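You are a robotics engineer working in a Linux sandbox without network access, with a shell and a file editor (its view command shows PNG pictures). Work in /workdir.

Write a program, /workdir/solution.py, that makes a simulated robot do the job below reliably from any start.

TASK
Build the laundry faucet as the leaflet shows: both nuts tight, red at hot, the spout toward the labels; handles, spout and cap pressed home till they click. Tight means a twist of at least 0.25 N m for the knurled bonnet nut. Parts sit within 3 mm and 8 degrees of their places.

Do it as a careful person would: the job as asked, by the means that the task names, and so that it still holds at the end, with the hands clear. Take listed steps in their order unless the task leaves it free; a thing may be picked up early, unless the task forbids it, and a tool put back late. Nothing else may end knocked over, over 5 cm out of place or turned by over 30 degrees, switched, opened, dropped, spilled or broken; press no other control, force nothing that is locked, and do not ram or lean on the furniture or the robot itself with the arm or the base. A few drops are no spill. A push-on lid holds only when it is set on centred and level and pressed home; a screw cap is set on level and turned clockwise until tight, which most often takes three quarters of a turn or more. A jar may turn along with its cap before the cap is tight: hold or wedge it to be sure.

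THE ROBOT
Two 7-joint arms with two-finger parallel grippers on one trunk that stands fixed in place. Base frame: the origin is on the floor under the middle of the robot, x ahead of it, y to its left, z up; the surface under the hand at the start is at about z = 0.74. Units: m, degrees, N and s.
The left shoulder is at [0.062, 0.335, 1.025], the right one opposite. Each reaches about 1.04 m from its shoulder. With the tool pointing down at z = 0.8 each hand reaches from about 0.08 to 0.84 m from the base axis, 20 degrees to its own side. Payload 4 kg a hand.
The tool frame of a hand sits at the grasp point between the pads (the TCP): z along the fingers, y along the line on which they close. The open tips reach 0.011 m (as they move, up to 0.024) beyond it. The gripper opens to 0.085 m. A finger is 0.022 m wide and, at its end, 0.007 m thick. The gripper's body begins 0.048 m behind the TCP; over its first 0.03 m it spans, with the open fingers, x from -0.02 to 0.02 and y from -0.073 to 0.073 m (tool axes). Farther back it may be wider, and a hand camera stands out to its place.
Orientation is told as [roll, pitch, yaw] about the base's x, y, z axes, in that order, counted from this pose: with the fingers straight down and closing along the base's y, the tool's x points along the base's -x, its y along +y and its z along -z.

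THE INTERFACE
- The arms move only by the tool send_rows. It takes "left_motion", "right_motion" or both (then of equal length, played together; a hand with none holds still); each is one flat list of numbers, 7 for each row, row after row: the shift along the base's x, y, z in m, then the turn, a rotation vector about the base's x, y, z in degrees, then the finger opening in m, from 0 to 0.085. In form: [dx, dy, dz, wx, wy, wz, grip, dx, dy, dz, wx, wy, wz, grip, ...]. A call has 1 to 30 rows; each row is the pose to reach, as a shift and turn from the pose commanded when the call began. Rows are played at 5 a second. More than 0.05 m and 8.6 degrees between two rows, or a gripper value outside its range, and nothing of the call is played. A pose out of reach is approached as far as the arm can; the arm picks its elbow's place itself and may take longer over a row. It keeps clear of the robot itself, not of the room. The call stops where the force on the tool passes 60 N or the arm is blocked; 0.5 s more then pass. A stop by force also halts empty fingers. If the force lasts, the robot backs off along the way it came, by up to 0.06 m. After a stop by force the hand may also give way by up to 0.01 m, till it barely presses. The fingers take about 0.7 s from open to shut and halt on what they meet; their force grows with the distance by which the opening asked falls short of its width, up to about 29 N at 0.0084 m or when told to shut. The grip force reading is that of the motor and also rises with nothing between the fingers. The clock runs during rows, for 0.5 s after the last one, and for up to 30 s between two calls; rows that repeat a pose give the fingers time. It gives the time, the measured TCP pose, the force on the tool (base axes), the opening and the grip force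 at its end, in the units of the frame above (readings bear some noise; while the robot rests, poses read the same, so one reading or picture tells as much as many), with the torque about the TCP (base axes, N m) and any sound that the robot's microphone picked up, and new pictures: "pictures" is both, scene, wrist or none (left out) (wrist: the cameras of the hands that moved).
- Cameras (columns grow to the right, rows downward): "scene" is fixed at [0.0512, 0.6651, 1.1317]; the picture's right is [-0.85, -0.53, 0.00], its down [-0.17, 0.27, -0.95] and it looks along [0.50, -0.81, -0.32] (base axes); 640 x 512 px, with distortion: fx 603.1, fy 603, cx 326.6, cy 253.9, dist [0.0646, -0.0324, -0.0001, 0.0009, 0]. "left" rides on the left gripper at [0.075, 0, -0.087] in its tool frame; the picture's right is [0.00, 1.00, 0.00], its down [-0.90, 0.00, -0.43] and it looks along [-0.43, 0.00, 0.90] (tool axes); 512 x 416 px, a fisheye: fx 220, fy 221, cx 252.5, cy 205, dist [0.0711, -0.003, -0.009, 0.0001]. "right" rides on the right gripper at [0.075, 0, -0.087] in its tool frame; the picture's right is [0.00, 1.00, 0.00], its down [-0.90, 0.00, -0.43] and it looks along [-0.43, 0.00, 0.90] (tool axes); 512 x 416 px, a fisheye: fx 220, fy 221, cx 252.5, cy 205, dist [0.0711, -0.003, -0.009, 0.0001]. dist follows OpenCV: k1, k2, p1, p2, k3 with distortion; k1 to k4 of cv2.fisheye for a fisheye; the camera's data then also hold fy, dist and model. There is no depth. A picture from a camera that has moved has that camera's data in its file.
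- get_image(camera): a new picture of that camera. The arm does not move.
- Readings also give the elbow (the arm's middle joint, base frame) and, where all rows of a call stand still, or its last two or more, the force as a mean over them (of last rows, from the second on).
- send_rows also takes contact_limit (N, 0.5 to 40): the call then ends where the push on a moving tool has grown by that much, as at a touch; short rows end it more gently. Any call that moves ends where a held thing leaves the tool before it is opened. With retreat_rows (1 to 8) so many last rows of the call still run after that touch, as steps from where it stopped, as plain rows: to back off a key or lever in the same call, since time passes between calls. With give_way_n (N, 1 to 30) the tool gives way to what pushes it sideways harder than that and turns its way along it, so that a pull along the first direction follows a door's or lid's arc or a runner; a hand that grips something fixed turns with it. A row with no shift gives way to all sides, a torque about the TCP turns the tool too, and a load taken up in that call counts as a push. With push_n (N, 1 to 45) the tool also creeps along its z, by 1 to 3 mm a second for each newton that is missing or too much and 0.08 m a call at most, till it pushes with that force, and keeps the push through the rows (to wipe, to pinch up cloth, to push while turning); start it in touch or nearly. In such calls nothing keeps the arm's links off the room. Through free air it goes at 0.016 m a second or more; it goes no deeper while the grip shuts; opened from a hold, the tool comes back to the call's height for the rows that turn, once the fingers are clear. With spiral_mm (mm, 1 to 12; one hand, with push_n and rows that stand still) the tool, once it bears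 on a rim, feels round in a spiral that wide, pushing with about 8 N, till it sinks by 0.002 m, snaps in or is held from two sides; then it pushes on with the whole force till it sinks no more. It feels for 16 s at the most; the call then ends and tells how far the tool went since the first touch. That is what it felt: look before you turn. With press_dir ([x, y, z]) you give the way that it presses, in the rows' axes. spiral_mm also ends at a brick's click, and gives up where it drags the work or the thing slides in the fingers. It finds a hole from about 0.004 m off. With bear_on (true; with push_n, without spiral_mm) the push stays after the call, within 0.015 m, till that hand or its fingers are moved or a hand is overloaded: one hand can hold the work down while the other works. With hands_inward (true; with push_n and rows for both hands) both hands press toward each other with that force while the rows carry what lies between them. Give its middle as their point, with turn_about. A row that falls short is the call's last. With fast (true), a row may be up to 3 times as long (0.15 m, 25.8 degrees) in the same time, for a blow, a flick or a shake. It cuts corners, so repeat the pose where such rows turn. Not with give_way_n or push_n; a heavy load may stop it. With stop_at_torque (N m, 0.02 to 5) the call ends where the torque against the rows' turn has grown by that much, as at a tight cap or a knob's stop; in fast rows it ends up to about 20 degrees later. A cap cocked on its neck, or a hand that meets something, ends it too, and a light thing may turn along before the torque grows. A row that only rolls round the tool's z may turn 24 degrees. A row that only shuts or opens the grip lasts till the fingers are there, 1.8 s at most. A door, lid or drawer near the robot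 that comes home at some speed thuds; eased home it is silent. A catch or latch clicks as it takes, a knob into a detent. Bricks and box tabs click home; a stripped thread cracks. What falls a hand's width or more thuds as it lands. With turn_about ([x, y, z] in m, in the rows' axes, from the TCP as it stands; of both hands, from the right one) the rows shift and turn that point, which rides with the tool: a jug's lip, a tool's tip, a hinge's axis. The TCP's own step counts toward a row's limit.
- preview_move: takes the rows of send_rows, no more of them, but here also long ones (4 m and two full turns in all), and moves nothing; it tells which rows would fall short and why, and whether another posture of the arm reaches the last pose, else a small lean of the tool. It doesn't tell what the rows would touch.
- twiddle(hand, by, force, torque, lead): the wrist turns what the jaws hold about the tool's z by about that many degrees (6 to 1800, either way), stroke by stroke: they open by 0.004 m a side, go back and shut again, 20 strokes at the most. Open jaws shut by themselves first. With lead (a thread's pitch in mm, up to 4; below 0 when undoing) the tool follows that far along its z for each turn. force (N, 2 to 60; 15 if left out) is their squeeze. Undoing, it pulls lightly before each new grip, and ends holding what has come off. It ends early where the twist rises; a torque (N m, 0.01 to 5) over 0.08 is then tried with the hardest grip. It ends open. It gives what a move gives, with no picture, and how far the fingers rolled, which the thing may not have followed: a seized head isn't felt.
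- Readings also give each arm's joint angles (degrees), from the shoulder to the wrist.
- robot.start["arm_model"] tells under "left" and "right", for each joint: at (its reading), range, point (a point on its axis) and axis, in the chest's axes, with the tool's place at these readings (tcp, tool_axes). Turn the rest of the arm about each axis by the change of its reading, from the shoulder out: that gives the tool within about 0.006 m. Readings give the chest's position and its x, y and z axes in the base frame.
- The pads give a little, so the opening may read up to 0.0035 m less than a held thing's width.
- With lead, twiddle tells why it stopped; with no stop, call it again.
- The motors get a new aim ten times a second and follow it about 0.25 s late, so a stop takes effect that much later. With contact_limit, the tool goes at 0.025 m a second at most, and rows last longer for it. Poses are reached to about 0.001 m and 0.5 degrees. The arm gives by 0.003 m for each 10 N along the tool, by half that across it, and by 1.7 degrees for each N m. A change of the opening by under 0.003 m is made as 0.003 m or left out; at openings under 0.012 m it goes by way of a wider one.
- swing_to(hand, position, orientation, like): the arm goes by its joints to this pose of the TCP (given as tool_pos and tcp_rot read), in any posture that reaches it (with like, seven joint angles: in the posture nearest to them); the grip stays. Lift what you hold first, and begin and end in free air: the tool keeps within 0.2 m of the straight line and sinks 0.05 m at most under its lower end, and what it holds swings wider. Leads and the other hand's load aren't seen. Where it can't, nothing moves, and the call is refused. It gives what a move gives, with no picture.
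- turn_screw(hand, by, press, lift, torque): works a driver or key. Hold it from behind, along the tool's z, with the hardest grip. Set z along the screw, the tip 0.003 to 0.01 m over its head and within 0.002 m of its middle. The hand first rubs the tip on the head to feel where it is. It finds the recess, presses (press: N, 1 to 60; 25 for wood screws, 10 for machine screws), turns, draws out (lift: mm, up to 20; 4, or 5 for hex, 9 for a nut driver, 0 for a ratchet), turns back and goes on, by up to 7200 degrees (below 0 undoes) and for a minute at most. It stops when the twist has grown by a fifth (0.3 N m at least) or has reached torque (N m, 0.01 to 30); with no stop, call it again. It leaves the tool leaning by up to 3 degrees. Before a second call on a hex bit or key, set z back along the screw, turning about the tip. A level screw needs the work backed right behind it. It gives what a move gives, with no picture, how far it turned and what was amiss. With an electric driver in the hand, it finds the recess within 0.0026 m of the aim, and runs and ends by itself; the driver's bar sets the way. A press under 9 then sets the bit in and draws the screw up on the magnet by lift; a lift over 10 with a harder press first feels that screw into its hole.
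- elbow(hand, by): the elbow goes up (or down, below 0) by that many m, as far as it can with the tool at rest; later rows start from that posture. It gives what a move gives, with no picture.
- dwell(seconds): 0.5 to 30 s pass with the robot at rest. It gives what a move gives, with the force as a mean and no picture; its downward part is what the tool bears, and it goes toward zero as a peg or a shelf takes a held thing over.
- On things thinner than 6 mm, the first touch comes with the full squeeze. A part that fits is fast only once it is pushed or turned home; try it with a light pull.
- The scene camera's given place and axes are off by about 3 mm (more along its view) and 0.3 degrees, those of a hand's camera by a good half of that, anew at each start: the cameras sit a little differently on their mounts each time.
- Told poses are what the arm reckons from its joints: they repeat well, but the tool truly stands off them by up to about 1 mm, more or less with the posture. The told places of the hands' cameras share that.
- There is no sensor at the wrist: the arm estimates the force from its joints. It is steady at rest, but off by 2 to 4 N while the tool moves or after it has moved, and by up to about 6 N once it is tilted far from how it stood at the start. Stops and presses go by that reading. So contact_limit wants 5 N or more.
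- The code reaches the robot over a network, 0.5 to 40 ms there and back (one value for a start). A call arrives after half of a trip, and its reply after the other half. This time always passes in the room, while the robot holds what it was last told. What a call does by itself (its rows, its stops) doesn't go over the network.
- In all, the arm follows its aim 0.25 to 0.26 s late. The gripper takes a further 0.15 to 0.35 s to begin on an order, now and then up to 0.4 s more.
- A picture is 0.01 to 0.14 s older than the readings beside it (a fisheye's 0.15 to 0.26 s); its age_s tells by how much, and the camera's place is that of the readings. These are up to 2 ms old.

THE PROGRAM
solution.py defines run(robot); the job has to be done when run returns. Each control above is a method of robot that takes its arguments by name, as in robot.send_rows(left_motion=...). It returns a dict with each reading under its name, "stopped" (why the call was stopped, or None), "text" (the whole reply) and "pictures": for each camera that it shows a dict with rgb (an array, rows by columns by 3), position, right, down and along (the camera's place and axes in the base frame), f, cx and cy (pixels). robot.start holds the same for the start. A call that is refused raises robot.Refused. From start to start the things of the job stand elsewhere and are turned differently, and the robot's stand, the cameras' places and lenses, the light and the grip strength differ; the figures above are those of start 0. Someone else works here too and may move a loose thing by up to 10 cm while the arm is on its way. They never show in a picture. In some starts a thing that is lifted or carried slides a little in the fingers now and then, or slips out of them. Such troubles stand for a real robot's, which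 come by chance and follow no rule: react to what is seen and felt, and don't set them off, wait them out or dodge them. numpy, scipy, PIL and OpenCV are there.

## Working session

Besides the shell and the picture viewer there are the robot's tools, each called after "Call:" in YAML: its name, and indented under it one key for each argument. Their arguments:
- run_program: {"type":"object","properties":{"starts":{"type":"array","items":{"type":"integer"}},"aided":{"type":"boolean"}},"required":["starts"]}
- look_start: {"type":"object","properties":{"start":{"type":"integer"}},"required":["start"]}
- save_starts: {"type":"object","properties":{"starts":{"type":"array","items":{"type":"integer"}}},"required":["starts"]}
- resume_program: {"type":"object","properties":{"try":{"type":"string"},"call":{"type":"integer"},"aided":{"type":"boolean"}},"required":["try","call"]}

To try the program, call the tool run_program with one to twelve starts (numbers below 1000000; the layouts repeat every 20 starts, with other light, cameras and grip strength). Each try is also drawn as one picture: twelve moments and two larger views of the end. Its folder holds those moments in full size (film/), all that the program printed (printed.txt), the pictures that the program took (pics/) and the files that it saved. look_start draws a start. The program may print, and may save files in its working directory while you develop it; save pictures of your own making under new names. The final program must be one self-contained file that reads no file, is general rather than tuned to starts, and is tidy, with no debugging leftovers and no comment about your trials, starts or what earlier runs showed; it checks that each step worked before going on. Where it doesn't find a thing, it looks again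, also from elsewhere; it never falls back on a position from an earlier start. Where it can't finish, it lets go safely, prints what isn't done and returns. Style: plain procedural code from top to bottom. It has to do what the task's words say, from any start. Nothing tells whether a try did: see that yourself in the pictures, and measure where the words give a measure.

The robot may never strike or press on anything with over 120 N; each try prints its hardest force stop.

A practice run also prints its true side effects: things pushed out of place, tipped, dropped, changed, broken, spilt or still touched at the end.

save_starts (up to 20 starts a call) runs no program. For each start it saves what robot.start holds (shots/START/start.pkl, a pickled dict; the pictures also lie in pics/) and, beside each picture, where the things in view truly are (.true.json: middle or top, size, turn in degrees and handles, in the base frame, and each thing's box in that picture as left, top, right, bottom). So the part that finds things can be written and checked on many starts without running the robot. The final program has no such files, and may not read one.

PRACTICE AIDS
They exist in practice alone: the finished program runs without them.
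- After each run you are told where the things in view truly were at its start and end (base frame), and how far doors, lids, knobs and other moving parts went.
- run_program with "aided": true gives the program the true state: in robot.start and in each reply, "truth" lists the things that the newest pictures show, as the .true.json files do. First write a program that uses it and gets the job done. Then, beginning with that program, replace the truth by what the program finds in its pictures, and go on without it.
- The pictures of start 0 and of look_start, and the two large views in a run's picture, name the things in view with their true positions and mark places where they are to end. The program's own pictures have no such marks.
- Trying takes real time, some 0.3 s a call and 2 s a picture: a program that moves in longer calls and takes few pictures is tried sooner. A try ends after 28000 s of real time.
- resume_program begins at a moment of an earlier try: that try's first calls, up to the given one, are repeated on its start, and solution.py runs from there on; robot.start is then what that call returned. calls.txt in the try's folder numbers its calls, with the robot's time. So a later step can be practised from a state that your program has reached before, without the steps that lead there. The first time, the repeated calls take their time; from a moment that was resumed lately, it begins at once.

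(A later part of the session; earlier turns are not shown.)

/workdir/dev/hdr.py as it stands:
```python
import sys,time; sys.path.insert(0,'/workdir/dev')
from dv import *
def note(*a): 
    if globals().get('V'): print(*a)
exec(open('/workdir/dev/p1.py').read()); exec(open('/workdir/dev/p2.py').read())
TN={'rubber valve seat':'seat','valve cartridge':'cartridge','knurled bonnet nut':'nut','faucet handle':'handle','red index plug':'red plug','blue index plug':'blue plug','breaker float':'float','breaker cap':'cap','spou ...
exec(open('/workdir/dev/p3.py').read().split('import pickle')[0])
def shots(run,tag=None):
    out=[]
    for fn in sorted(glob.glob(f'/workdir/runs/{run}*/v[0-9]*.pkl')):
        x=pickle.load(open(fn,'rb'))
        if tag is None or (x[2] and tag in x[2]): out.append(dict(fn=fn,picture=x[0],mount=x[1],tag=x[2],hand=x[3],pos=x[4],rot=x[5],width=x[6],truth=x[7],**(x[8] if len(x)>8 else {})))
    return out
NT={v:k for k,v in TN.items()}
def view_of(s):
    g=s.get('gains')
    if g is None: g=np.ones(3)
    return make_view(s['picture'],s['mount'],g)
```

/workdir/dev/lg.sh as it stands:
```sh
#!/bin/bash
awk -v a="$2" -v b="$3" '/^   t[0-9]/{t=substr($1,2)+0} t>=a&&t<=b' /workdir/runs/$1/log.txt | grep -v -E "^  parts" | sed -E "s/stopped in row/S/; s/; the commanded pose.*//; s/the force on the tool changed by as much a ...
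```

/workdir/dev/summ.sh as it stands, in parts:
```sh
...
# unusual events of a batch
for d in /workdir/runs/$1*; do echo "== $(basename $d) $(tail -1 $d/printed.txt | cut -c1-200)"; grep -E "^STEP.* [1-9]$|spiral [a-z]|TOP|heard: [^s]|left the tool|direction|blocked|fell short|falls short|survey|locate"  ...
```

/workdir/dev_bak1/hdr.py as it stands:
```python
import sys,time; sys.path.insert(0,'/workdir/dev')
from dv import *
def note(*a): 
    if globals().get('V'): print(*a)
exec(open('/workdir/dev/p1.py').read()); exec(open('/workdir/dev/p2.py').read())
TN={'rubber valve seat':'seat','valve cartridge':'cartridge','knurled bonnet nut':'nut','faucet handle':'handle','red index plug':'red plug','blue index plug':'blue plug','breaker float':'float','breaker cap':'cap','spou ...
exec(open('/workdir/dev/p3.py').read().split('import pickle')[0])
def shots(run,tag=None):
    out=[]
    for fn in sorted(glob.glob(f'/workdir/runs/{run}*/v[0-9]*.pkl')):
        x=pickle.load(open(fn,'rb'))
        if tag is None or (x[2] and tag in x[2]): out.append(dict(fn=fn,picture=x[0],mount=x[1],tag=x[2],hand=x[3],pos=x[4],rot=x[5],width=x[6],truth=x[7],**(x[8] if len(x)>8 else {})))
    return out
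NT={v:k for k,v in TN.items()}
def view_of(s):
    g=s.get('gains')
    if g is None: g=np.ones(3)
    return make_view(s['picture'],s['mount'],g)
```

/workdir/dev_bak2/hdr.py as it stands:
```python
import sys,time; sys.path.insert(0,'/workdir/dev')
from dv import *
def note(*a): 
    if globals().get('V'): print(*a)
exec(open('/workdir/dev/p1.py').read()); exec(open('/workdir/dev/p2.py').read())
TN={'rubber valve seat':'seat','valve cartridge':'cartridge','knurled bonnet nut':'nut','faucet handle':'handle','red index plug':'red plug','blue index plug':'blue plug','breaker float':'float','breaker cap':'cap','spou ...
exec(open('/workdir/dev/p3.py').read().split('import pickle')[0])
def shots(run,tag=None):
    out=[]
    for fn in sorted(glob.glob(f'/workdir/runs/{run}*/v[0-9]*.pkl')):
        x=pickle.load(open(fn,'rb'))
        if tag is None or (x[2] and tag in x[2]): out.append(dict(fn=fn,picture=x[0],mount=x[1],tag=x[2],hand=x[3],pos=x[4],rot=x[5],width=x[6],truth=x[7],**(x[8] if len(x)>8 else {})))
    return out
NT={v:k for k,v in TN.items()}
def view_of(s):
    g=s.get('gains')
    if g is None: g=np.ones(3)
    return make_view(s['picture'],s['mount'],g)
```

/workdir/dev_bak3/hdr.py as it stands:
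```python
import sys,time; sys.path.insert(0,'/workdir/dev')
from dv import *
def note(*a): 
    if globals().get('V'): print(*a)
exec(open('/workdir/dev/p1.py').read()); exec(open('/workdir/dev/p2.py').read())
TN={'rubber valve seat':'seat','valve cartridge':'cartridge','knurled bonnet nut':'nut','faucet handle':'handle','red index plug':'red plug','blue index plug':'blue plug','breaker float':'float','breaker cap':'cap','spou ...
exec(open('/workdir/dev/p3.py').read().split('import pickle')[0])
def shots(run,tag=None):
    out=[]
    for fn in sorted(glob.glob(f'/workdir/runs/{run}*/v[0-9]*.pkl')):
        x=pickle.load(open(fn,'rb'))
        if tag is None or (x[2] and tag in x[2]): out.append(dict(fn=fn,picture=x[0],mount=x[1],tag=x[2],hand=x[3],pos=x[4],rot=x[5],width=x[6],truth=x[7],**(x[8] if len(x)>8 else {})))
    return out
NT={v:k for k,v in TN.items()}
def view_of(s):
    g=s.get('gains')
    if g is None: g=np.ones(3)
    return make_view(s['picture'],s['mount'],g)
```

```bash
cd /workdir && for s in 801 887; do echo == $s; grep -E "STEP nut|twiddle|FOOT nut" runs/032_start$s/log.txt | sed -E 's/e \[[^]]*\]//; s/  +/ /g' | cut -c1-220; done; python3 - <<'E'
exec(open('/workdir/dev/hdr.py').read())
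for s in shots('032_start951'):
    if s['truth'] and s['tag'].split()[0] in('spout','float','cap'):
        print(s['fn'][-7:-4],s['tag'],np.round(s['rot'],1),[(t['name'][:6],t['centre'],t['yaw'],t['tilt']) for t in s['truth'] if t['name'] in('swing spout','faucet body')])
E
```

```text
== 801
STEP nut hot 0
 FOOT nut 0.8129 True
 t276.9 l [373.7 -89.2 833.4] [0.0, -0.7, -69.5] F [0.5, 2.8, 1.8] w 0.0572 0.0 twiddle fingers rolled: 970.0 strokes: 6
 t341.6 l [373.6 -88.7 832.5] [0.1, 0.6, 96.5] F [1.0, 0.3, 0.5] w 0.0572 0.1 twiddle fingers rolled: 552.0 strokes: 6 stopped: the twist at the wrist rose to the torque asked for
STEP nut cold 0
STEP nut cold 1
 FOOT nut 0.8101 True
 t452.2 l [475.1 -87.6 833.6] [-0.2, -0.5, -49.2] F [-0.1, 2.6, -0.2] w 0.0572 0.1 twiddle fingers rolled: 950.0 strokes: 6
 t507.7 l [474.9 -87.8 832.8] [-0.2, 0.3, 18.3] F [1.8, 1.9, 1.3] w 0.0575 0.2 twiddle fingers rolled: 502.0 strokes: 5 stopped: the twist at the wrist rose to the torque asked for
== 887
STEP nut hot 0
 FOOT nut 0.8107 True
 t298.0 l [612.7 -7.2 836.3] [-0.1, 0.0, -24.6] F [0.3, 4.3, 1.0] w 0.0572 0.1 twiddle fingers rolled: 950.0 strokes: 6
 t365.5 l [612.6 -7.2 835.1] [0.0, -0.1, 176.3] F [0.0, 2.1, -1.7] w 0.0568 0.2 twiddle fingers rolled: 578.0 strokes: 6 stopped: the twist at the wrist rose to the torque asked for
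STEP nut cold 0
 FOOT nut 0.8095 True
 t481.0 l [520.8 -51.1 834.3] [-0.6, 0.0, -44.7] F [0.2, 1.9, 0.2] w 0.0572 0.0 twiddle fingers rolled: 970.0 strokes: 6
 t536.5 l [521.1 -51.2 833.5] [0.5, 0.3, 40.0] F [-0.6, 3.1, 0.4] w 0.0572 0.0 twiddle fingers rolled: 475.0 strokes: 5 stopped: the twist at the wrist rose to the torque asked for
090 spout close [ -0.1   0.1 -90. ] [('faucet', [0.559, -0.034, 0.776], -17.0, 0), ('swing ', [0.646, -0.375, 0.786], -82.0, 0)]
091 spout hover [ 0.   0.1 98.1] [('faucet', [0.559, -0.034, 0.776], -17.0, 0), ('swing ', [0.646, -0.375, 0.786], -82.0, 0)]
092 spout lifted [-0.1  0.1 98.1] [('faucet', [0.559, -0.034, 0.776], -17.0, 0), ('swing ', [0.647, -0.375, 0.786], -82.0, 0)]
093 spout aim [ -0.2   0.  162.8] [('faucet', [0.559, -0.034, 0.776], -17.0, 0), ('swing ', [0.47, -0.071, 0.943], -18.0, 0)]
094 spout above [ -0.1  -0.1 162.9] [('faucet', [0.559, -0.034, 0.776], -17.0, 0), ('swing ', [0.54, -0.092, 0.864], -21.0, 3)]
095 spout aim [ -0.1  -0.3 165.5] [('faucet', [0.559, -0.034, 0.776], -17.0, 0), ('swing ', [0.47, -0.074, 0.935], -18.0, 3)]
096 spout above [  0.2   0.1 165.6] [('faucet', [0.559, -0.034, 0.776], -17.0, 0), ('swing ', [0.541, -0.094, 0.871], -18.0, 3)]
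097 spout check [  0.1  -0.1 163.1] [('faucet', [0.559, -0.034, 0.776], -17.0, 0), ('swing ', [0.533, -0.09, 0.834], -25.0, 0)]
098 spout direction [  0.1  -0.1 163.1] [('faucet', [0.559, -0.034, 0.776], -17.0, 0), ('swing ', [0.533, -0.09, 0.834], -25.0, 0)]
099 spout direction [  0.   -0.1 163.1] [('faucet', [0.559, -0.034, 0.776], -17.0, 0), ('swing ', [0.533, -0.09, 0.834], -25.0, 0)]
100 spout direction [ -0.2   0.1 163.1] [('faucet', [0.559, -0.034, 0.776], -17.0, 0), ('swing ', [0.533, -0.09, 0.834], -25.0, 0)]
101 float close [ -0.2   0.  -89.9] [('faucet', [0.559, -0.034, 0.776], -17.0, 0), ('swing ', [0.533, -0.09, 0.834], -25.0, 0)]
102 float hover [ -0.2   0.  -89.8] [('faucet', [0.559, -0.034, 0.776], -17.0, 0), ('swing ', [0.533, -0.09, 0.834], -25.0, 0)]
103 float lifted [  0.2   0.2 -89.9] [('faucet', [0.559, -0.034, 0.776], -17.0, 0), ('swing ', [0.533, -0.09, 0.834], -25.0, 0)]
104 float aim [  0.    0.1 163. ] [('faucet', [0.559, -0.034, 0.776], -17.0, 0), ('swing ', [0.533, -0.09, 0.834], -25.0, 0)]
105 float above [  0.   0. 163.] [('faucet', [0.559, -0.034, 0.776], -17.0, 0), ('swing ', [0.533, -0.09, 0.834], -25.0, 0)]
106 float check [  0.1   0.  163.1] [('faucet', [0.559, -0.034, 0.776], -17.0, 0), ('swing ', [0.533, -0.09, 0.834], -25.0, 0)]
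107 cap close [  0.    0.  -90.1] [('faucet', [0.559, -0.034, 0.776], -17.0, 0), ('swing ', [0.533, -0.09, 0.834], -25.0, 0)]
108 cap hover [  0.    0.  -90.1] [('faucet', [0.559, -0.034, 0.776], -17.0, 0), ('swing ', [0.533, -0.09, 0.834], -25.0, 0)]
109 cap lifted [  0.    0.  -90.2] [('faucet', [0.559, -0.034, 0.776], -17.0, 0), ('swing ', [0.533, -0.09, 0.834], -25.0, 0)]
110 cap aim [ -0.1  -0.1 163.2] [('faucet', [0.559, -0.034, 0.776], -17.0, 0), ('swing ', [0.533, -0.09, 0.834], -25.0, 0)]
111 cap above [ -0.1  -0.1 163.3] [('faucet', [0.559, -0.034, 0.776], -17.0, 0), ('swing ', [0.533, -0.09, 0.834], -25.0, 0)]
112 cap check [ -0.1   0.2 163.1] [('faucet', [0.559, -0.034, 0.776], -17.0, 0), ('swing ', [0.533, -0.09, 0.834], -25.0, 0)]
```

```bash
cd /workdir && awk '/STEP spout middle 0/{p=1} p' runs/016_start158/log.txt | sed -E "s/stopped in row/S/; s/; the commanded pose.*//; s/the force on the tool changed by as much as was asked/TOUCH/; s/  +/ /g" | cut -c1-170 | grep -v "^ parts" | sed -n 20,75p; grep -n -A22 "def aim_spout\|def point_spout\|def swing_spout\|def points_at" runs/016_start158/solution.py | head -50; python3 - <<'E'
exec(open('/workdir/dev/hdr.py').read())
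for s in shots('016_start158'):
    if s['truth'] and s['tag'].split()[0] in('spout',):
        print(s['fn'][-7:-4],s['tag'],np.round(s['rot'],1),[(t['name'][:6],t['centre'],t['yaw'],t['tilt']) for t in s['truth'] if t['name'] in('swing spout','faucet body')])
E
```

```text
 shot 96 spout aim
 body [ 0.5524 -0.0675 69.239 ] True 0.64
 mark [0.2 0.09] 0.16 0.73
 t731.7 r [553.1 -66.9 979.8] e [ 0.3 0.2 -0.5] [0.0, -0.1, -123.0] F [-0.3, -0.4, -2.0] w 0.0241 43.9 
 t733.0 r [553.2 -66.5 923.6] e [ 0.4 0.6 -0.4] [0.0, -0.1, -123.0] F [-0.2, -0.5, -2.4] w 0.0241 43.7 
 shot 97 spout above
 above 0.53 [ 0.5526 -0.0674 0.808 ] askew -15.0
 t733.7 r [552.4 -68.1 923.9] e [-0.1 -0.6 -0. ] [0.0, -0.1, -123.1] F [0.4, -0.6, -2.4] w 0.0241 44.7 
 t737.2 r [552.3 -67.9 893.1] e [-0.2 -0.4 13.1] [0.1, 0.2, -122.6] F [-2.1, 0.6, -1.4] w 0.0241 43.3 {'contact_limit': 6.0} S 15 (right hand): TOUCH
 FOOT spout 0.7986 True
 t740.4 r [552.1 -65.3 886.8] e [-0.4 2.2 16.7] [0.3, 0.4, -122.3] F [0.5, 2.3, -4.5] w 0.0241 43.4 {'contact_limit': 28} heard: snap S 12 (right hand): TOUCH
 t741.9 r [552.2 -65.3 887. ] e [-0.3 2.2 0.2] [0.4, 0.4, -122.3] F [0.5, -0.2, 0.5] w 0.0443 0.1 
 t742.6 r [552.3 -68.2 911.7] e [-0.2 -0.7 0.7] [0.1, 0.0, -122.8] F [-0.7, 0.8, -0.4] w 0.0443 0.2 
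 t743.3 r [552.7 -68. 922.8] e [ 0.2 -0.4 0.8] [0.1, 0.0, -122.8] F [0.5, -0.4, -1.1] w 0.0443 0.0 
 t744.6 r [ 525.9 -137.3 923.3] e [0.1 0.3 1.3] [0.0, 0.0, -110.8] F [1.2, -0.3, 0.9] w 0.0443 0.0 
 shot 98 spout check
 body [ 0.5522 -0.0655 69.0842] True 0.69
 check spout [0.1 0.2] -0.07 1.0 True
 t745.8 r [ 525.1 -135.5 923.1] e [-0.3 0.1 1.1] [-0.1, 0.0, -110.8] F [0.7, -0.8, -0.8] w 0.0443 0.1 
 shot 99 spout direction
 body [ 0.5518 -0.0656 69.2613] True 0.78
 direction -13.5
 t747.0 r [ 525.1 -135.5 923.2] e [-0.2 0.3 1.2] [-0.1, 0.0, -110.8] F [0.7, -0.8, -0.8] w 0.0443 0.1 
 shot 100 spout direction
 body [ 0.5519 -0.0655 69.2182] True 0.83
 t748.0 r [551.9 -65.7 922.1] e [ 0. -0.2 0.1] [-0.1, -0.1, -124.4] F [-0.7, -0.7, -1.1] w 0.0443 0.1 
 t749.0 r [551.7 -65.3 914.1] e [-0.2 0.2 0.1] [-0.2, 0.2, -124.2] F [0.2, -0.4, 1.3] w 0.0443 0.1 
 t750.9 r [552. -65.3 887.4] e [0.1 0.2 0.4] [-0.2, 0.2, -124.2] F [-0.1, -0.3, 1.5] w 0.0443 0.0 {'contact_limit': 8} 
 t752.7 r [552.4 -65.6 887.5] e [ 0.5 -0.1 0.5] [-0.1, 0.2, -124.2] F [1.3, -0.5, 0.9] w 0.0241 43.8 
 t754.0 r [552.2 -65.4 887.5] e [0.3 0.1 0.5] [0.1, 0.2, -111.1] F [1.3, 0.1, 1.2] w 0.023 43.7 {'stop_at_torque': 0.8} 
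 moment [-0.05 -0.1 0.06]
 t755.1 r [552.2 -65.4 887.5] e [0.3 0.1 0.5] [0.1, 0.2, -110.6] F [1.0, -0.1, 1.1] w 0.0436 0.1 
 t756.0 r [551.4 -65.7 922.8] e [-0.5 -0.2 0.8] [0.1, 0.2, -110.6] F [1.3, 0.2, -2.4] w 0.0436 0.0 
 t757.3 r [ 525.3 -136. 922.7] e [ 0. -0.3 0.7] [0.1, 0.2, -110.6] F [0.6, -0.3, 0.1] w 0.0436 0.1 
 shot 101 spout direction
 body [ 0.5514 -0.0657 69.1069] True 0.74
 direction -13.5
 t758.6 r [ 524.8 -136.1 922.3] e [ 0.2 -0.3 0.3] [0.1, 0.2, -111.1] F [1.0, -1.4, -0.4] w 0.0436 0.1 
 shot 102 spout direction
 body [ 0.5519 -0.0658 69.251 ] True 0.78
 t759.6 r [551.9 -66. 922.2] e [-0. -0.2 0.2] [0.2, -0.4, -124.2] F [0.9, -0.3, -1.2] w 0.0436 0.1 
 t760.5 r [552.1 -65.8 913.8] e [ 0.2 -0. -0.2] [0.2, -0.2, -124.1] F [1.3, 1.0, -0.1] w 0.0436 0.0 
 t762.4 r [551.9 -66. 887.2] e [-0. -0.2 0.2] [0.2, -0.2, -124.1] F [-0.6, -0.8, 0.0] w 0.0436 0.1 {'contact_limit': 8} 
 t764.0 r [552.2 -65.9 887.4] e [ 0.3 -0.1 0.4] [-0.1, 0.1, -124.0] F [0.4, 1.6, -0.5] w 0.0241 44.2 
 t765.3 r [551.9 -66.1 887.4] e [-0. -0.3 0.4] [0.0, 0.0, -111.1] F [-0.6, 1.5, -0.3] w 0.023 43.3 {'stop_at_torque': 0.8} 
 moment [-0.2 -0.11 0.02]
 t766.6 r [551.9 -66.1 887.4] e [-0. -0.3 0.4] [0.0, 0.0, -110.6] F [-0.9, 0.9, -0.4] w 0.0436 0.0 
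 t767.5 r [552.2 -65.8 922. ] e [ 0.3 -0. 0. ] [0.0, 0.1, -110.6] F [1.0, 0.2, -1.8] w 0.0436 0.1 
 t768.8 r [ 525.1 -135.6 922.7] e [-0.2 0.3 0.7] [0.0, 0.1, -110.6] F [0.8, 0.5, 0.0] w 0.0436 0.0 
 shot 103 spout direction
 body [ 0.5521 -0.0656 69.2886] True 0.83
 direction -14.0
 t770.1 r [ 525.2 -135.5 922.5] e [-0.4 0.3 0.5] [0.0, 0.0, -110.6] F [0.9, 0.5, 0.0] w 0.0436 0.0 
 shot 104 spout direction
 body [ 0.5517 -0.0657 69.21 ] True 0.81
 t771.2 r [552.4 -65.3 921.5] e [ 0.7 0.4 -0.5] [-0.1, 0.0, -124.8] F [1.6, 0.0, -0.9] w 0.0436 0.1 
938:def point_spout(hand):
939-    """Checks that the spout points toward the labels, and swings it there by its hub if it doesn't."""
940-    for _ in range(4):
941-        world["tag"] = "spout direction"  #dbg
942-        view = look_at_place(hand, "middle")
943-        if view is None:
944-            continue
945-        error = spout_error(view, body_point(world["body"], 0, 0, PARTS["spout"]["home"]))
946-        note("  direction", error)  #dbg
947-        if abs(error) < 6:
948-            return True
949-        if grip_in_place("spout", "middle", error):
950-            move(hand, world[hand]["position"], world[hand]["yaw"] - error, free=False, rest=2, stop_at_torque=0.8)
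951-            note("  moment", reading(hand, "moment"))  #dbg
952-        let_go(hand, open_width("spout"))
953-    return False
954-
955-
956-def seen_in_place(name, place):
957-    """Whether the part shows at its place from above; a seat darkens its bore."""
958-    part = PARTS[name]
959-    world["tag"] = name + " check"  #dbg
960-    for higher in (0.0, 0.03):
093 spout close [ -0.1   0.1 -89.9] [('faucet', [0.552, -0.066, 0.776], 69.0, 0), ('swing ', [0.611, -0.401, 0.786], -90.0, 0)]
094 spout hover [ 0.1  0.  89.8] [('faucet', [0.552, -0.066, 0.776], 69.0, 0), ('swing ', [0.611, -0.401, 0.786], -90.0, 0)]
095 spout lifted [ 0.   0.  89.8] [('faucet', [0.552, -0.066, 0.776], 69.0, 0), ('swing ', [0.612, -0.401, 0.786], -90.0, 0)]
096 spout aim [  -0.1    0.  -123.1] [('faucet', [0.552, -0.066, 0.776], 69.0, 0), ('swing ', [0.562, -0.164, 0.922], 54.0, 2)]
097 spout above [   0.    -0.1 -123. ] [('faucet', [0.552, -0.066, 0.776], 69.0, 0), ('swing ', [0.604, -0.101, 0.865], 54.0, 2)]
098 spout check [   0.     0.  -110.8] [('faucet', [0.552, -0.066, 0.776], 69.0, 0), ('swing ', [0.603, -0.102, 0.834], 55.0, 0)]
099 spout direction [  -0.1    0.  -110.8] [('faucet', [0.552, -0.066, 0.776], 69.0, 0), ('swing ', [0.603, -0.102, 0.834], 55.0, 0)]
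100 spout direction [  -0.1    0.  -110.8] [('faucet', [0.552, -0.066, 0.776], 69.0, 0), ('swing ', [0.603, -0.102, 0.834], 55.0, 0)]
101 spout direction [   0.1    0.2 -110.6] [('faucet', [0.552, -0.066, 0.776], 69.0, 0), ('swing ', [0.603, -0.102, 0.834], 55.0, 0)]
102 spout direction [   0.1    0.2 -111.1] [('faucet', [0.552, -0.066, 0.776], 69.0, 0), ('swing ', [0.603, -0.102, 0.834], 55.0, 0)]
103 spout direction [   0.     0.1 -110.6] [('faucet', [0.552, -0.066, 0.776], 69.0, 0), ('swing ', [0.603, -0.102, 0.834], 55.0, 0)]
104 spout direction [   0.     0.  -110.6] [('faucet', [0.552, -0.066, 0.776], 69.0, 0), ('swing ', [0.603, -0.102, 0.834], 55.0, 0)]
105 spout direction [  -0.1    0.  -110.8] [('faucet', [0.552, -0.066, 0.776], 69.0, 0), ('swing ', [0.603, -0.102, 0.834], 55.0, 0)]
106 spout direction [  -0.1    0.  -110.8] [('faucet', [0.552, -0.066, 0.776], 69.0, 0), ('swing ', [0.603, -0.102, 0.834], 55.0, 0)]
```

```bash
cd /workdir; ls; ls dev; wc -l dev/p*.py; cat dev/mk.sh
```

```text
dev
dev_bak1
dev_bak2
dev_bak3
pics
runs
shots
solution.py
start0
tab.py
tab.txt
base.py
cal0.py
cal1.py
dv.py
ed.py
feats.pkl
final_v1.py
h1.py
h2.py
h3.py
h4.py
hdr.py
lg.sh
lint.py
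mk.sh
mkres.py
o.png
p1.py
p2.py
p3.py
p4.py
slides.py
slides.txt
summ.sh
t1.py
t2.py
t_dir.py
t_x.py
t_x2.py
t_x3.py
t_x4.py
t_x5.py
t_y1.py
t_y2.py
t_y3.py
t_y4.py
t_y5.py
t_y6.py
t_z1.py
t_z2.py
t_z3.py
t_z4.py
t_z5.py
t_z6.py
t_z7.py
try1.py
try2.py
try3.py
try4.py
vis.py
  296 dev/p1.py
  139 dev/p2.py
  186 dev/p3.py
  609 dev/p4.py
 1230 total
#!/bin/bash
# mk.sh dbg|final
cd /workdir
if [ "$1" = final ]; then cat dev/p[1-5].py | grep -v '#dbg$' > solution.py; else cat dev/p[1-5].py > solution.py; fi
python3 dev/lint.py solution.py
```

```bash
cd /workdir; cat dev/p1.py
```

```text
"""Builds the laundry faucet in the leaflet's order, guided by the hand cameras."""
import cv2
import numpy as np
from scipy.ndimage import gaussian_filter1d
from scipy.optimize import least_squares
from scipy.spatial.transform import Rotation

# ---------------------------------------------------------------- dimensions (m)

TABLE = 0.740
TRAY = 0.744
DECK = 0.7752
PLATE = 0.792
VALVE_TOP = 0.812
CENTRE_TOP = 0.808
BOSS_WIDTH = 0.0258
VALVE_SPACING = 0.0508
RISER_END = 0.016
RISER_RADIUS = 0.0124
LABEL_OFFSET = 0.044
LABEL_HALF = (0.0201, 0.0111)

# Per part: its hand and height; the level and radii of the rims that show from above; how far over its foot
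# the finger tips grip it, and its width there; the height of its foot once it has entered its place, where the hand
# can lower it no more, and when home; the radius and height of the rim that marks its place; the force (N)
# with which it is pressed while held.
FIELDS = ("hand", "height", "level", "radii", "tips", "width", "entered", "rest", "home", "mark", "force")
PARTS = {name: dict(zip(FIELDS, row)) for name, row in {
    "seat": ("left", .009, .0085, (.00985,), .0035, .0180, .810, .8085, .792, (.01445, .812), 0),
    "cartridge": ("left", .040, .015, (.00987,), .027, .008, .8065, .801, .801, (.01445, .812), 0),
    "nut": ("left", .017, .016, (.01855, .007), .004, .0381, .816, .810, .804, (.01445, .812), 0),
    "collar": ("right", .0175, .017, (.01735, .0137), .007, .0348, .802, .792, .792, (.0128, .808), 0),
    "handle": ("left", .029, .029, (.0187, .0072), .010, .0381, .837, .828, .827, (.0189, .820), 24),
    "red plug": ("right", .016, .015, (.0093,), .0095, .0189, .8525, .849, .849, (.0069, .856), 12),
    "blue plug": ("right", .016, .015, (.0093,), .0095, .0189, .8525, .849, .849, (.0069, .856), 12),
    "spout": ("right", .084, .084, (.00715, .012), .0695, .024, .804, .7937, .792, (.0128, .808), 28),
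    "float": ("right", .023, .022, (.0069,), .015, .0139, .870, .862, .862, (.0071, .876), 0),
    "cap": ("right", .032, .026, (.015,), .010, .0308, .871, .8635, .862, (.0075, .876), 18),
}.items()}
CLICKING = ("handle", "spout", "cap")
PUSH_FITS = ("seat", "cartridge", "red plug", "blue plug")
UNDERSIDE_BORES = {"nut": 0.015, "handle": 0.004}

PLACES = {"hot": -VALVE_SPACING, "middle": 0.0, "cold": VALVE_SPACING}
STEPS = [("seat", "hot"), ("seat", "cold"), ("cartridge", "hot"), ("cartridge", "cold"),
         ("nut", "hot"), ("nut", "cold"), ("collar", "middle"), ("handle", "hot"), ("handle", "cold"),
         ("red plug", "hot"), ("blue plug", "cold"), ("spout", "middle"), ("float", "middle"), ("cap", "middle")]

WOOD = np.array([1.125, 1.0, 0.83])
UP = np.array([0.0, 0.0, 1.0])
DOWN_POSE = np.diag([-1.0, 1.0, -1.0])
CAMERA_IN_TOOL = np.array([0.075, 0.0, -0.087])
SIDE = {"left": 1, "right": -1}
SHOULDER = np.array([0.06, 0.33])
EASY_REACH = 0.675

world = {}


def turn(vector):
    """Rotation matrix of a rotation vector given in degrees."""
    return Rotation.from_rotvec(np.asarray(vector, float), degrees=True).as_matrix()


def heading(angle):
    return np.array([np.cos(np.radians(angle)), np.sin(np.radians(angle)), 0.0])


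def bearing(vector):
    return float(np.degrees(np.arctan2(vector[1], vector[0])))


def wrap(angle, period=360.0):
    return (angle + period / 2) % period - period / 2


def at(point, z):
    return np.array([point[0], point[1], z], float)


def gap(a, b):
    return float(np.hypot(a[0] - b[0], a[1] - b[1]))


# ---------------------------------------------------------------- cameras

def make_view(picture, mount, gains):
    """A white-balanced picture with its camera's pose, corrected by the measured error of the mount."""
    axes = np.column_stack([picture["right"], picture["down"], picture["along"]])
    return {"picture": picture, "rgb": np.asarray(picture["rgb"], np.float32) * np.float32(gains),
            "origin": np.asarray(picture["position"]) + axes @ mount[:3],
            "axes": axes @ turn(mount[3:])}


def project(view, points):
    picture = view["picture"]
    local = (np.asarray(points) - view["origin"]) @ view["axes"]
    radius = np.hypot(local[..., 0], local[..., 1]) + 1e-12
    angle = np.arctan2(radius, local[..., 2])
    k, square = picture["dist"], angle * angle
    scale = angle * (1 + square * (k[0] + square * (k[1] + square * (k[2] + square * k[3])))) / radius
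    return (picture["cx"] + picture["f"] * scale * local[..., 0],
            picture["cy"] + picture["fy"] * scale * local[..., 1])


def colours(view, points):
    """The picture's colours at a two-dimensional array of points in the room."""
    u, v = project(view, points)
    return np.clip(cv2.remap(view["rgb"], u.astype(np.float32), v.astype(np.float32), cv2.INTER_CUBIC), 0, 255)


def plane_grid(centre, half, step):
    """A square grid of level points: rows run along x, columns along y."""
    offsets = np.arange(-round(half / step), round(half / step) + 1) * step
    return centre + offsets[:, None, None] * np.array([1.0, 0, 0]) + offsets[None, :, None] * np.array([0, 1.0, 0])


def white_balance(view):
    """Gains for red, green and blue that give the table's wood its plain colour."""
    pixels = colours(view, plane_grid(at(view["origin"], TABLE), 0.2, 0.004)).reshape(-1, 3)
    r, g, b = pixels.T
    wood = pixels[(r > 1.1 * b) & (r < 2.2 * b) & (g > b) & (g > 50)]
    if len(wood) < 500:
        return np.ones(3)
    colour = np.median(wood, axis=0)
    return np.clip(WOOD * colour[1] / colour, 0.85, 1.18)


def opponents(rgb):
    """Brightness and two colour differences."""
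    r, g, b = rgb[..., 0], rgb[..., 1], rgb[..., 2]
    return np.stack([(r + g + b) / 6, r - g, (r + g) / 2 - b], axis=-1)


def find_edges(view, points, normals, span, channels=opponents):
    """How far along its normal the strongest edge lies from each point, and its strength."""
    step = 1e-4
    offsets = np.arange(-span - 6 * step, span + 6.5 * step, step)
    line = channels(colours(view, points[:, None] + offsets[None, :, None] * normals[:, None]))
    slope = gaussian_filter1d(line, 2.0, axis=1, order=1, mode="nearest")[:, 6:-6]
    slope = np.linalg.norm(slope, axis=2) if slope.ndim == 3 else -slope
    best = slope.argmax(axis=1)
    peak = np.clip(best, 1, slope.shape[1] - 2)
    before, top, after = (slope[np.arange(len(points)), peak + i] for i in (-1, 0, 1))
    fine = np.clip(0.5 * (before - after) / np.minimum(before - 2 * top + after, -1e-9), -1, 1)
    return offsets[peak + 6] + fine * step, np.where(best == peak, top, 0.0)


def robust_solve(matrix, values, weights, scale):
    """Linear least squares that leaves outliers aside."""
    now = weights
    for width in (4, 2, 1, 1, 1, 1):
        normal = matrix.T @ (matrix * now[:, None]) + 1e-3 * np.eye(matrix.shape[1])
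        solution = np.linalg.solve(normal, matrix.T @ (values * now))
        misses = matrix @ solution - values
        now = weights / (1 + (misses / (width * scale)) ** 2)
    return solution, misses


def ring_scores(rgb, step, radii):
    """For each pixel, how well the edges around it follow circles of these radii."""
    smooth = cv2.GaussianBlur(opponents(rgb), (0, 0), max(0.0004 / step, 0.6))
    level = cv2.GaussianBlur(rgb.mean(axis=2), (0, 0), 0.002 / step) + 25
    along_x = cv2.Sobel(smooth, cv2.CV_32F, 0, 1) / (8e3 * step)
    along_y = cv2.Sobel(smooth, cv2.CV_32F, 1, 0) / (8e3 * step)
    xx, yy, xy = (along_x ** 2).sum(2), (along_y ** 2).sum(2), (along_x * along_y).sum(2)
    power = xx + yy + (0.045 * level) ** 2
    reach = int(max(radii) / step + 0.001 / step + 2)
    x, y = np.mgrid[-reach:reach + 1, -reach:reach + 1] * step
    rings = [np.exp(-0.5 * ((np.hypot(x, y) - r) / max(0.0003, 0.5 * step)) ** 2) for r in radii]
    band = sum(ring / ring.sum() for ring in rings) / len(rings)
    twice = 2 * np.arctan2(y, x)
    return (cv2.filter2D((xx - yy) / power, -1, (band * np.cos(twice)).astype(np.float32))
            + cv2.filter2D(2 * xy / power, -1, (band * np.sin(twice)).astype(np.float32)))


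def fit_ring(view, centre, radius, search, others=(), channels=opponents):
    """Fits a level circle near the centre: its centre, its radius and the share of its rim that is seen."""
    step = 0.0004
    grid = plane_grid(centre, search + radius + 0.003, step)
    scores = ring_scores(colours(view, grid), step, (radius,) + tuple(others))
    scores[np.linalg.norm(grid - centre, axis=2) > search] = -1
    centre = grid.reshape(-1, 3)[scores.argmax()].copy()
    normals = np.array([heading(a) for a in range(0, 360, 4)])
    matrix = np.column_stack([normals[:, :2], np.ones(len(normals))])
    for span in (0.0015, 0.0009):
        offsets, strength = find_edges(view, centre + radius * normals, normals, span, channels)
        weights = np.clip(strength / (np.percentile(strength, 60) + 1e-6), 0, 1)
        change, misses = robust_solve(matrix, offsets, weights, 0.00015)
        centre[:2] += change[:2]
        radius += change[2]
    return centre, radius, float(np.mean((np.abs(misses) < 0.0004) & (strength > 0.4)))


# ---------------------------------------------------------------- the faucet body

def body_point(body, along, across, z):
    """A point of the body: along runs from hot to cold, across away from the labels."""
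    return at(body[:2], z) + along * heading(body[2]) + across * heading(body[2] + 90)


def label_outline(side):
    """Points and outward normals of a label's rim, in the body's axes."""
    points, normals = [], []
    for axis in (0, 1):
        for sign in (-1, 1):
            for share in np.linspace(-0.85, 0.85, 24 if axis else 14):
                normal, tangent = np.eye(3)[axis] * sign, np.eye(3)[1 - axis]
                points.append(normal * LABEL_HALF[axis] + tangent * share * LABEL_HALF[1 - axis])
                normals.append(normal)
    return np.array(points) + [side * VALVE_SPACING, -LABEL_OFFSET, DECK], np.array(normals)


def label_edges(view, body, span):
    """The rims of both labels as the view shows them: expected points, normals, offsets, weights."""
    spin, found = turn(UP * body[2]), []
    for side, mix in ((-1, [1.0, -0.25, -0.25]), (1, [-0.25, -0.25, 1.0])):
        points, normals = label_outline(side)
        points, normals = points @ spin.T + at(body, 0), normals @ spin.T
        offsets, strength = find_edges(view, points, normals, span, lambda rgb: rgb @ np.float32(mix))
        rim = points + offsets[:, None] * normals
        inside, outside = colours(view, np.array([rim - 0.0012 * normals, rim + 0.0015 * normals]))
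        main, other = (0, 2) if side < 0 else (2, 0)
        real = (inside[:, main] > 1.3 * inside[:, other] + 5) & (outside[:, main] < 0.85 * inside[:, main])
        found.append((points, normals, offsets, (real & (strength > 0.6)).astype(float)))
    return [np.concatenate(column) for column in zip(*found)]


def fit_body(view, body, spans=(0.004, 0.002, 0.001)):
    """Refines the body's (x, y, yaw) on its labels; also gives the share of their rims that fits."""
    body = np.array(body, float)
    for span in spans:
        points, normals, offsets, weights = label_edges(view, body, span)
        levers = np.cross(points - at(body, DECK), normals)[:, 2]
        outward = (points - at(view["origin"], DECK)) / (view["origin"][2] - DECK)
        matrix = np.column_stack([normals[:, :2], levers / 0.05, (outward * normals).sum(1)])
        matrix = np.vstack([matrix, [0, 0, 0, 0.3]])
        change, misses = robust_solve(matrix, np.append(offsets, 0), np.append(weights, 1), span / 6)
        body += [change[0], change[1], np.degrees(change[2] / 0.05)]
    return body, float(np.mean((np.abs(misses[:-1]) < 0.0005) * weights))


def find_body(view):
    """Looks for the red and the blue label at their spacing; gives (x, y, yaw) or None."""
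    step = 0.0015
    grid = plane_grid(at(view["origin"], DECK), 0.42, step)
    rgb = cv2.GaussianBlur(colours(view, grid), (0, 0), 0.7)
    r, g, b = rgb[..., 0], rgb[..., 1], rgb[..., 2]
    blobs = []
    for mask in ((r > 1.45 * g + 5) & (g < 1.3 * b + 8), (b > 1.15 * g + 5) & (b > 1.4 * r)):
        mask = cv2.morphologyEx(mask.astype(np.uint8), cv2.MORPH_CLOSE, np.ones((7, 7), np.uint8))
        count, labels, stats, _ = cv2.connectedComponentsWithStats(mask)
        areas = stats[:, cv2.CC_STAT_AREA] * step ** 2
        blobs.append([grid[labels == i].mean(axis=0) for i in range(1, count) if 3e-4 < areas[i] < 2e-3])
    best, best_share = None, 0.4
    for hot in blobs[0]:
        for cold in blobs[1]:
            if abs(gap(hot, cold) - 2 * VALVE_SPACING) < 0.016:
                yaw = bearing(cold - hot)
                centre = (hot + cold) / 2 + LABEL_OFFSET * heading(yaw + 90)
                body, share = fit_body(view, [centre[0], centre[1], yaw], (0.008, 0.004, 0.002, 0.0015))
                if share > best_share:
                    best, best_share = body, share
    return best


def fit_mount(pictures, gains, body):
    """Finds the error of a camera's mount from pictures of the labels taken at several wrist angles."""
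    values = np.concatenate([np.zeros(6), body, [0.0, 0.0]])
    prior = np.array([0.002] * 3 + [0.2] * 3)
    for span in (0.005, 0.002, 0.001):
        rays = []
        for picture in pictures:
            view = make_view(picture, values[:6], gains)
            points, normals, offsets, weights = label_edges(view, values[6:9], span)
            keep, back = weights > 0, turn(-UP * values[8])
            seen = (points + offsets[:, None] * normals - view["origin"]) @ view["axes"]
            rays.append((seen[keep], (points[keep] - at(values[6:8], 0)) @ back.T, normals[keep] @ back.T))

        def misses(x):
            found = [x[:6] / prior * 0.0003, [x[9] * 0.3]]
            for picture, (seen, points, normals) in zip(pictures, rays):
                axes = np.column_stack([picture["right"], picture["down"], picture["along"]])
                origin = picture["position"] + axes @ x[:3]
                ray = seen @ (axes @ turn(x[3:6])).T
                hit = origin + ray * ((DECK + x[9] - origin[2]) / ray[:, 2:]) - at(x[6:8], 0)
                found.append((((hit @ turn(UP * x[8]) - points) * normals).sum(axis=1) - x[10]) * 0.3)
            return np.concatenate(found) * 1e3

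        fit = least_squares(misses, values, loss="soft_l1", f_scale=0.15,
                            x_scale=np.concatenate([prior, [0.002, 0.002, 1, 0.002, 0.002]]))
        values = fit.x
    counts = [len(seen) for seen, _, _ in rays]
    spread = np.median(np.abs(fit.fun[7:])) / 300 if sum(counts) else 1.0
    note("mount", np.round(values[:3] * 1e3, 2), np.round(values[3:6], 2), np.round(values[6:9], 4), np.round(values[9:] * 1e3, 2), counts, round(spread * 1e3, 3))  #dbg
    return values[:6], values[6:9], min(counts) > 50 and spread < 0.0004
```

```bash
cd /workdir; cat dev/p2.py
```

```text
# ---------------------------------------------------------------- the loose parts

def body_heights(points):
    """The height of the faucet, as far as it is built, under these points; zero beside it."""
    body = world["body"]
    along, across = ((points - at(body, 0)) @ heading(body[2] + angle) for angle in (0, 90))
    heights = np.where((np.abs(along) < 0.1) & (np.abs(across) < 0.06), DECK, 0.0)
    heights[np.hypot(np.maximum(np.abs(along) - VALVE_SPACING, 0), across) < 0.028] = PLATE
    for place, top in world["tops"].items():
        heights[np.hypot(along - PLACES[place], across) < 0.02] = top
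    if ("spout", "middle") in world["done"]:
        heights[(np.abs(along) < 0.013) & (across < -0.02) & (across > -0.142)] = 0.863
    return heights


def band_colour(view, centre, inner, outer):
    """The median colour between two circles."""
    spokes = np.array([heading(angle) for angle in range(0, 360, 10)])
    points = centre + np.linspace(inner, outer, 4)[:, None, None] * spokes
    return np.median(colours(view, points).reshape(-1, 3), axis=0) + 1.0


def tint(colour):
    red, blue = colour[0] / colour[1], colour[2] / colour[1]
    if blue > 1.2 and red < 0.95:
        return "blue"
    if red > 1.15 and blue > 0.7 and red + blue > 2.12:
        return "red"
    if blue < 0.68 and red > 0.95:
        return "yellow"
    if blue < 0.9 and red > 1.02:
        return "wood"
    return "teal" if red < 0.89 else "grey"


def colours_fit(view, name, centre):
    """Whether the colours in and around this rim are those of the named part."""
    radius = max(PARTS[name]["radii"])
    core = band_colour(view, centre, 0.0005, min(0.33 * radius, 0.0045))
    rim = band_colour(view, centre, 0.78 * radius, 0.92 * radius)
    around = band_colour(view, centre, radius + 0.006, radius + 0.016)
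    if name == "seat":
        return rim.mean() < 0.7 * around.mean() and core.mean() < 0.8 * around.mean()
    if name == "cartridge":
        return core[2] / core[1] < 0.85 * rim[2] / rim[1] and tint(rim) in ("grey", "wood")
    if name == "float":
        return tint(core) == "yellow" and tint(rim) in ("yellow", "wood")
    if name.endswith("plug"):
        return name.split()[0] in (tint(core), tint(rim))
    ground_shows = tint(core) == tint(around) or 0.42 < core.mean() / around.mean() < 0.95
    return tint(rim) == "grey" and (ground_shows or name != "collar")


def tube_direction(view, hub, angles):
    """The direction, among these, in which the spout's tube leaves the top of its hub, and how clearly."""
    reach, beside = np.arange(0.024, 0.112, 0.002), np.arange(-0.010, 0.0101, 0.0005)
    energies, clarities = [], []
    for angle in angles:
        axis = hub + reach[:, None] * (heading(angle) + 0.19 * UP) - 0.043 * UP
        strip = colours(view, axis[:, None] + beside[None, :, None] * heading(angle + 90)).mean(axis=2)
        slopes = np.diff(np.log(strip + 20), axis=1)
        energies.append(np.mean(slopes.mean(axis=0) ** 2))
        clarities.append(energies[-1] / (np.mean(slopes ** 2) + 0.002))
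    best = int(np.argmax(energies))
    return float(angles[best]), float(clarities[best])


def spot_parts(view, hand):
    """Everything in the view that may be one of this hand's parts, standing upright."""
    step, found = 0.001, []
    flat = plane_grid(at(view["origin"], 0), 0.85 * (view["origin"][2] - TRAY), step)
    floor = np.maximum(body_heights(flat), TRAY)
    for name, part in PARTS.items():
        if part["hand"] != hand or all(done in world["done"] for done in STEPS if done[0] == name):
            continue
        grid = flat + (floor[..., None] + part["level"]) * UP
        scores = ring_scores(colours(view, grid), step, part["radii"])
        scores[floor > PLATE] = 0
        peaks = (scores > 0.42) & (scores == cv2.dilate(scores, np.ones((25, 25), np.uint8)))
        for centre, score in zip(grid[peaks], scores[peaks]):
            radius, foot = max(part["radii"]), centre - part["level"] * UP
            ground = "body" if foot[2] > TRAY + 0.01 else tint(band_colour(view, foot, radius + 0.008, radius + 0.022))
            if ground not in ("teal", "wood", "body") or not colours_fit(view, name, centre):
                continue
            if ground == "wood":
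                foot += (centre - view["origin"]) * (TRAY - TABLE) / (view["origin"][2] - centre[2])
            tube, clarity = tube_direction(view, centre, np.arange(0, 360, 2)) if name == "spout" else (0.0, 1.0)
            if clarity > 0.15:
                found.append({"name": name, "foot": foot, "tube": tube, "score": score + 0.2 * (ground == "teal")})
    return found


def upside_down(view, name, top):
    """Whether this face of a nut or a handle shows the bore of its underside."""
    rgb = colours(view, plane_grid(top, 0.02, 0.0004))
    return name in UNDERSIDE_BORES and ring_scores(rgb, 0.0004, (UNDERSIDE_BORES[name],))[48:53, 48:53].max() > 0.65


def measure_part(view, name, foot, search):
    """The exact middle of the foot of this part, standing near here, or None."""
    part = PARTS[name]
    centre, radius, share = fit_ring(view, foot + part["level"] * UP, part["radii"][0], search, part["radii"][1:])
    note("  measure", name, np.round(centre, 4), "d", np.round((centre - foot)[:2] * 1e3, 1), "dr", round((radius - part["radii"][0]) * 1e3, 2), "share", round(share, 2), colours_fit(view, name, centre))  #dbg
    if share > 0.48 and abs(radius - part["radii"][0]) < 0.0008 and colours_fit(view, name, centre):
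        return None if upside_down(view, name, centre) else centre - part["level"] * UP
    return None


def grey_blocks(view):
    """Grey things of about a handle's size on tray or table: the foot, the short side's way and both sides of each."""
    step, found, height = 0.001, [], view["origin"][2] - TRAY
    grid = plane_grid(at(view["origin"], TRAY + 0.017), 0.85 * height, step)
    r, g, b = cv2.GaussianBlur(colours(view, grid), (0, 0), 1).transpose(2, 0, 1)
    mask = ((r < 1.16 * b) & (r > 0.86 * g) & (g > 30) & (body_heights(grid) == 0)).astype(np.uint8)
    mask = cv2.morphologyEx(mask, cv2.MORPH_OPEN, np.ones((4, 4), np.uint8))
    for outline in cv2.findContours(mask, cv2.RETR_EXTERNAL, cv2.CHAIN_APPROX_NONE)[0]:
        corners = cv2.boxPoints(cv2.minAreaRect(outline))[:, ::-1] * step + grid[0, 0, :2]
        short, long = sorted(np.diff(corners[:3], axis=0), key=np.linalg.norm)
        middle, sides = at(corners.mean(axis=0), TRAY + 0.017), np.linalg.norm([short, long], axis=1)
        floor = {"teal": TRAY, "wood": TABLE}.get(tint(band_colour(view, middle, 0.028, 0.036)))
        if floor and sides[0] > 0.013 and 0.026 < sides[1] < 0.06 and gap(middle, view["origin"]) < 0.65 * height:
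            found.append((at(middle, floor), bearing(short), sides))
    return found


def room_heights(points, but=None):
    """The height of what stands under these points, leaving out the part at the given place."""
    heights = np.maximum(body_heights(points), TABLE)
    for item in world["loose"]:
        if but is None or gap(item["foot"], but) > 0.02:
            part, offsets = PARTS[item["name"]], (points - item["foot"])[..., :2]
            if item["name"] == "spout":
                along = heading(item["tube"])[:2]
                offsets = offsets - np.clip(offsets @ along, 0, 0.135)[..., None] * along
            under = np.linalg.norm(offsets, axis=-1) < max(part["radii"]) + 0.004
            heights[under] = np.maximum(heights[under], item["foot"][2] + part["height"])
    return heights
```

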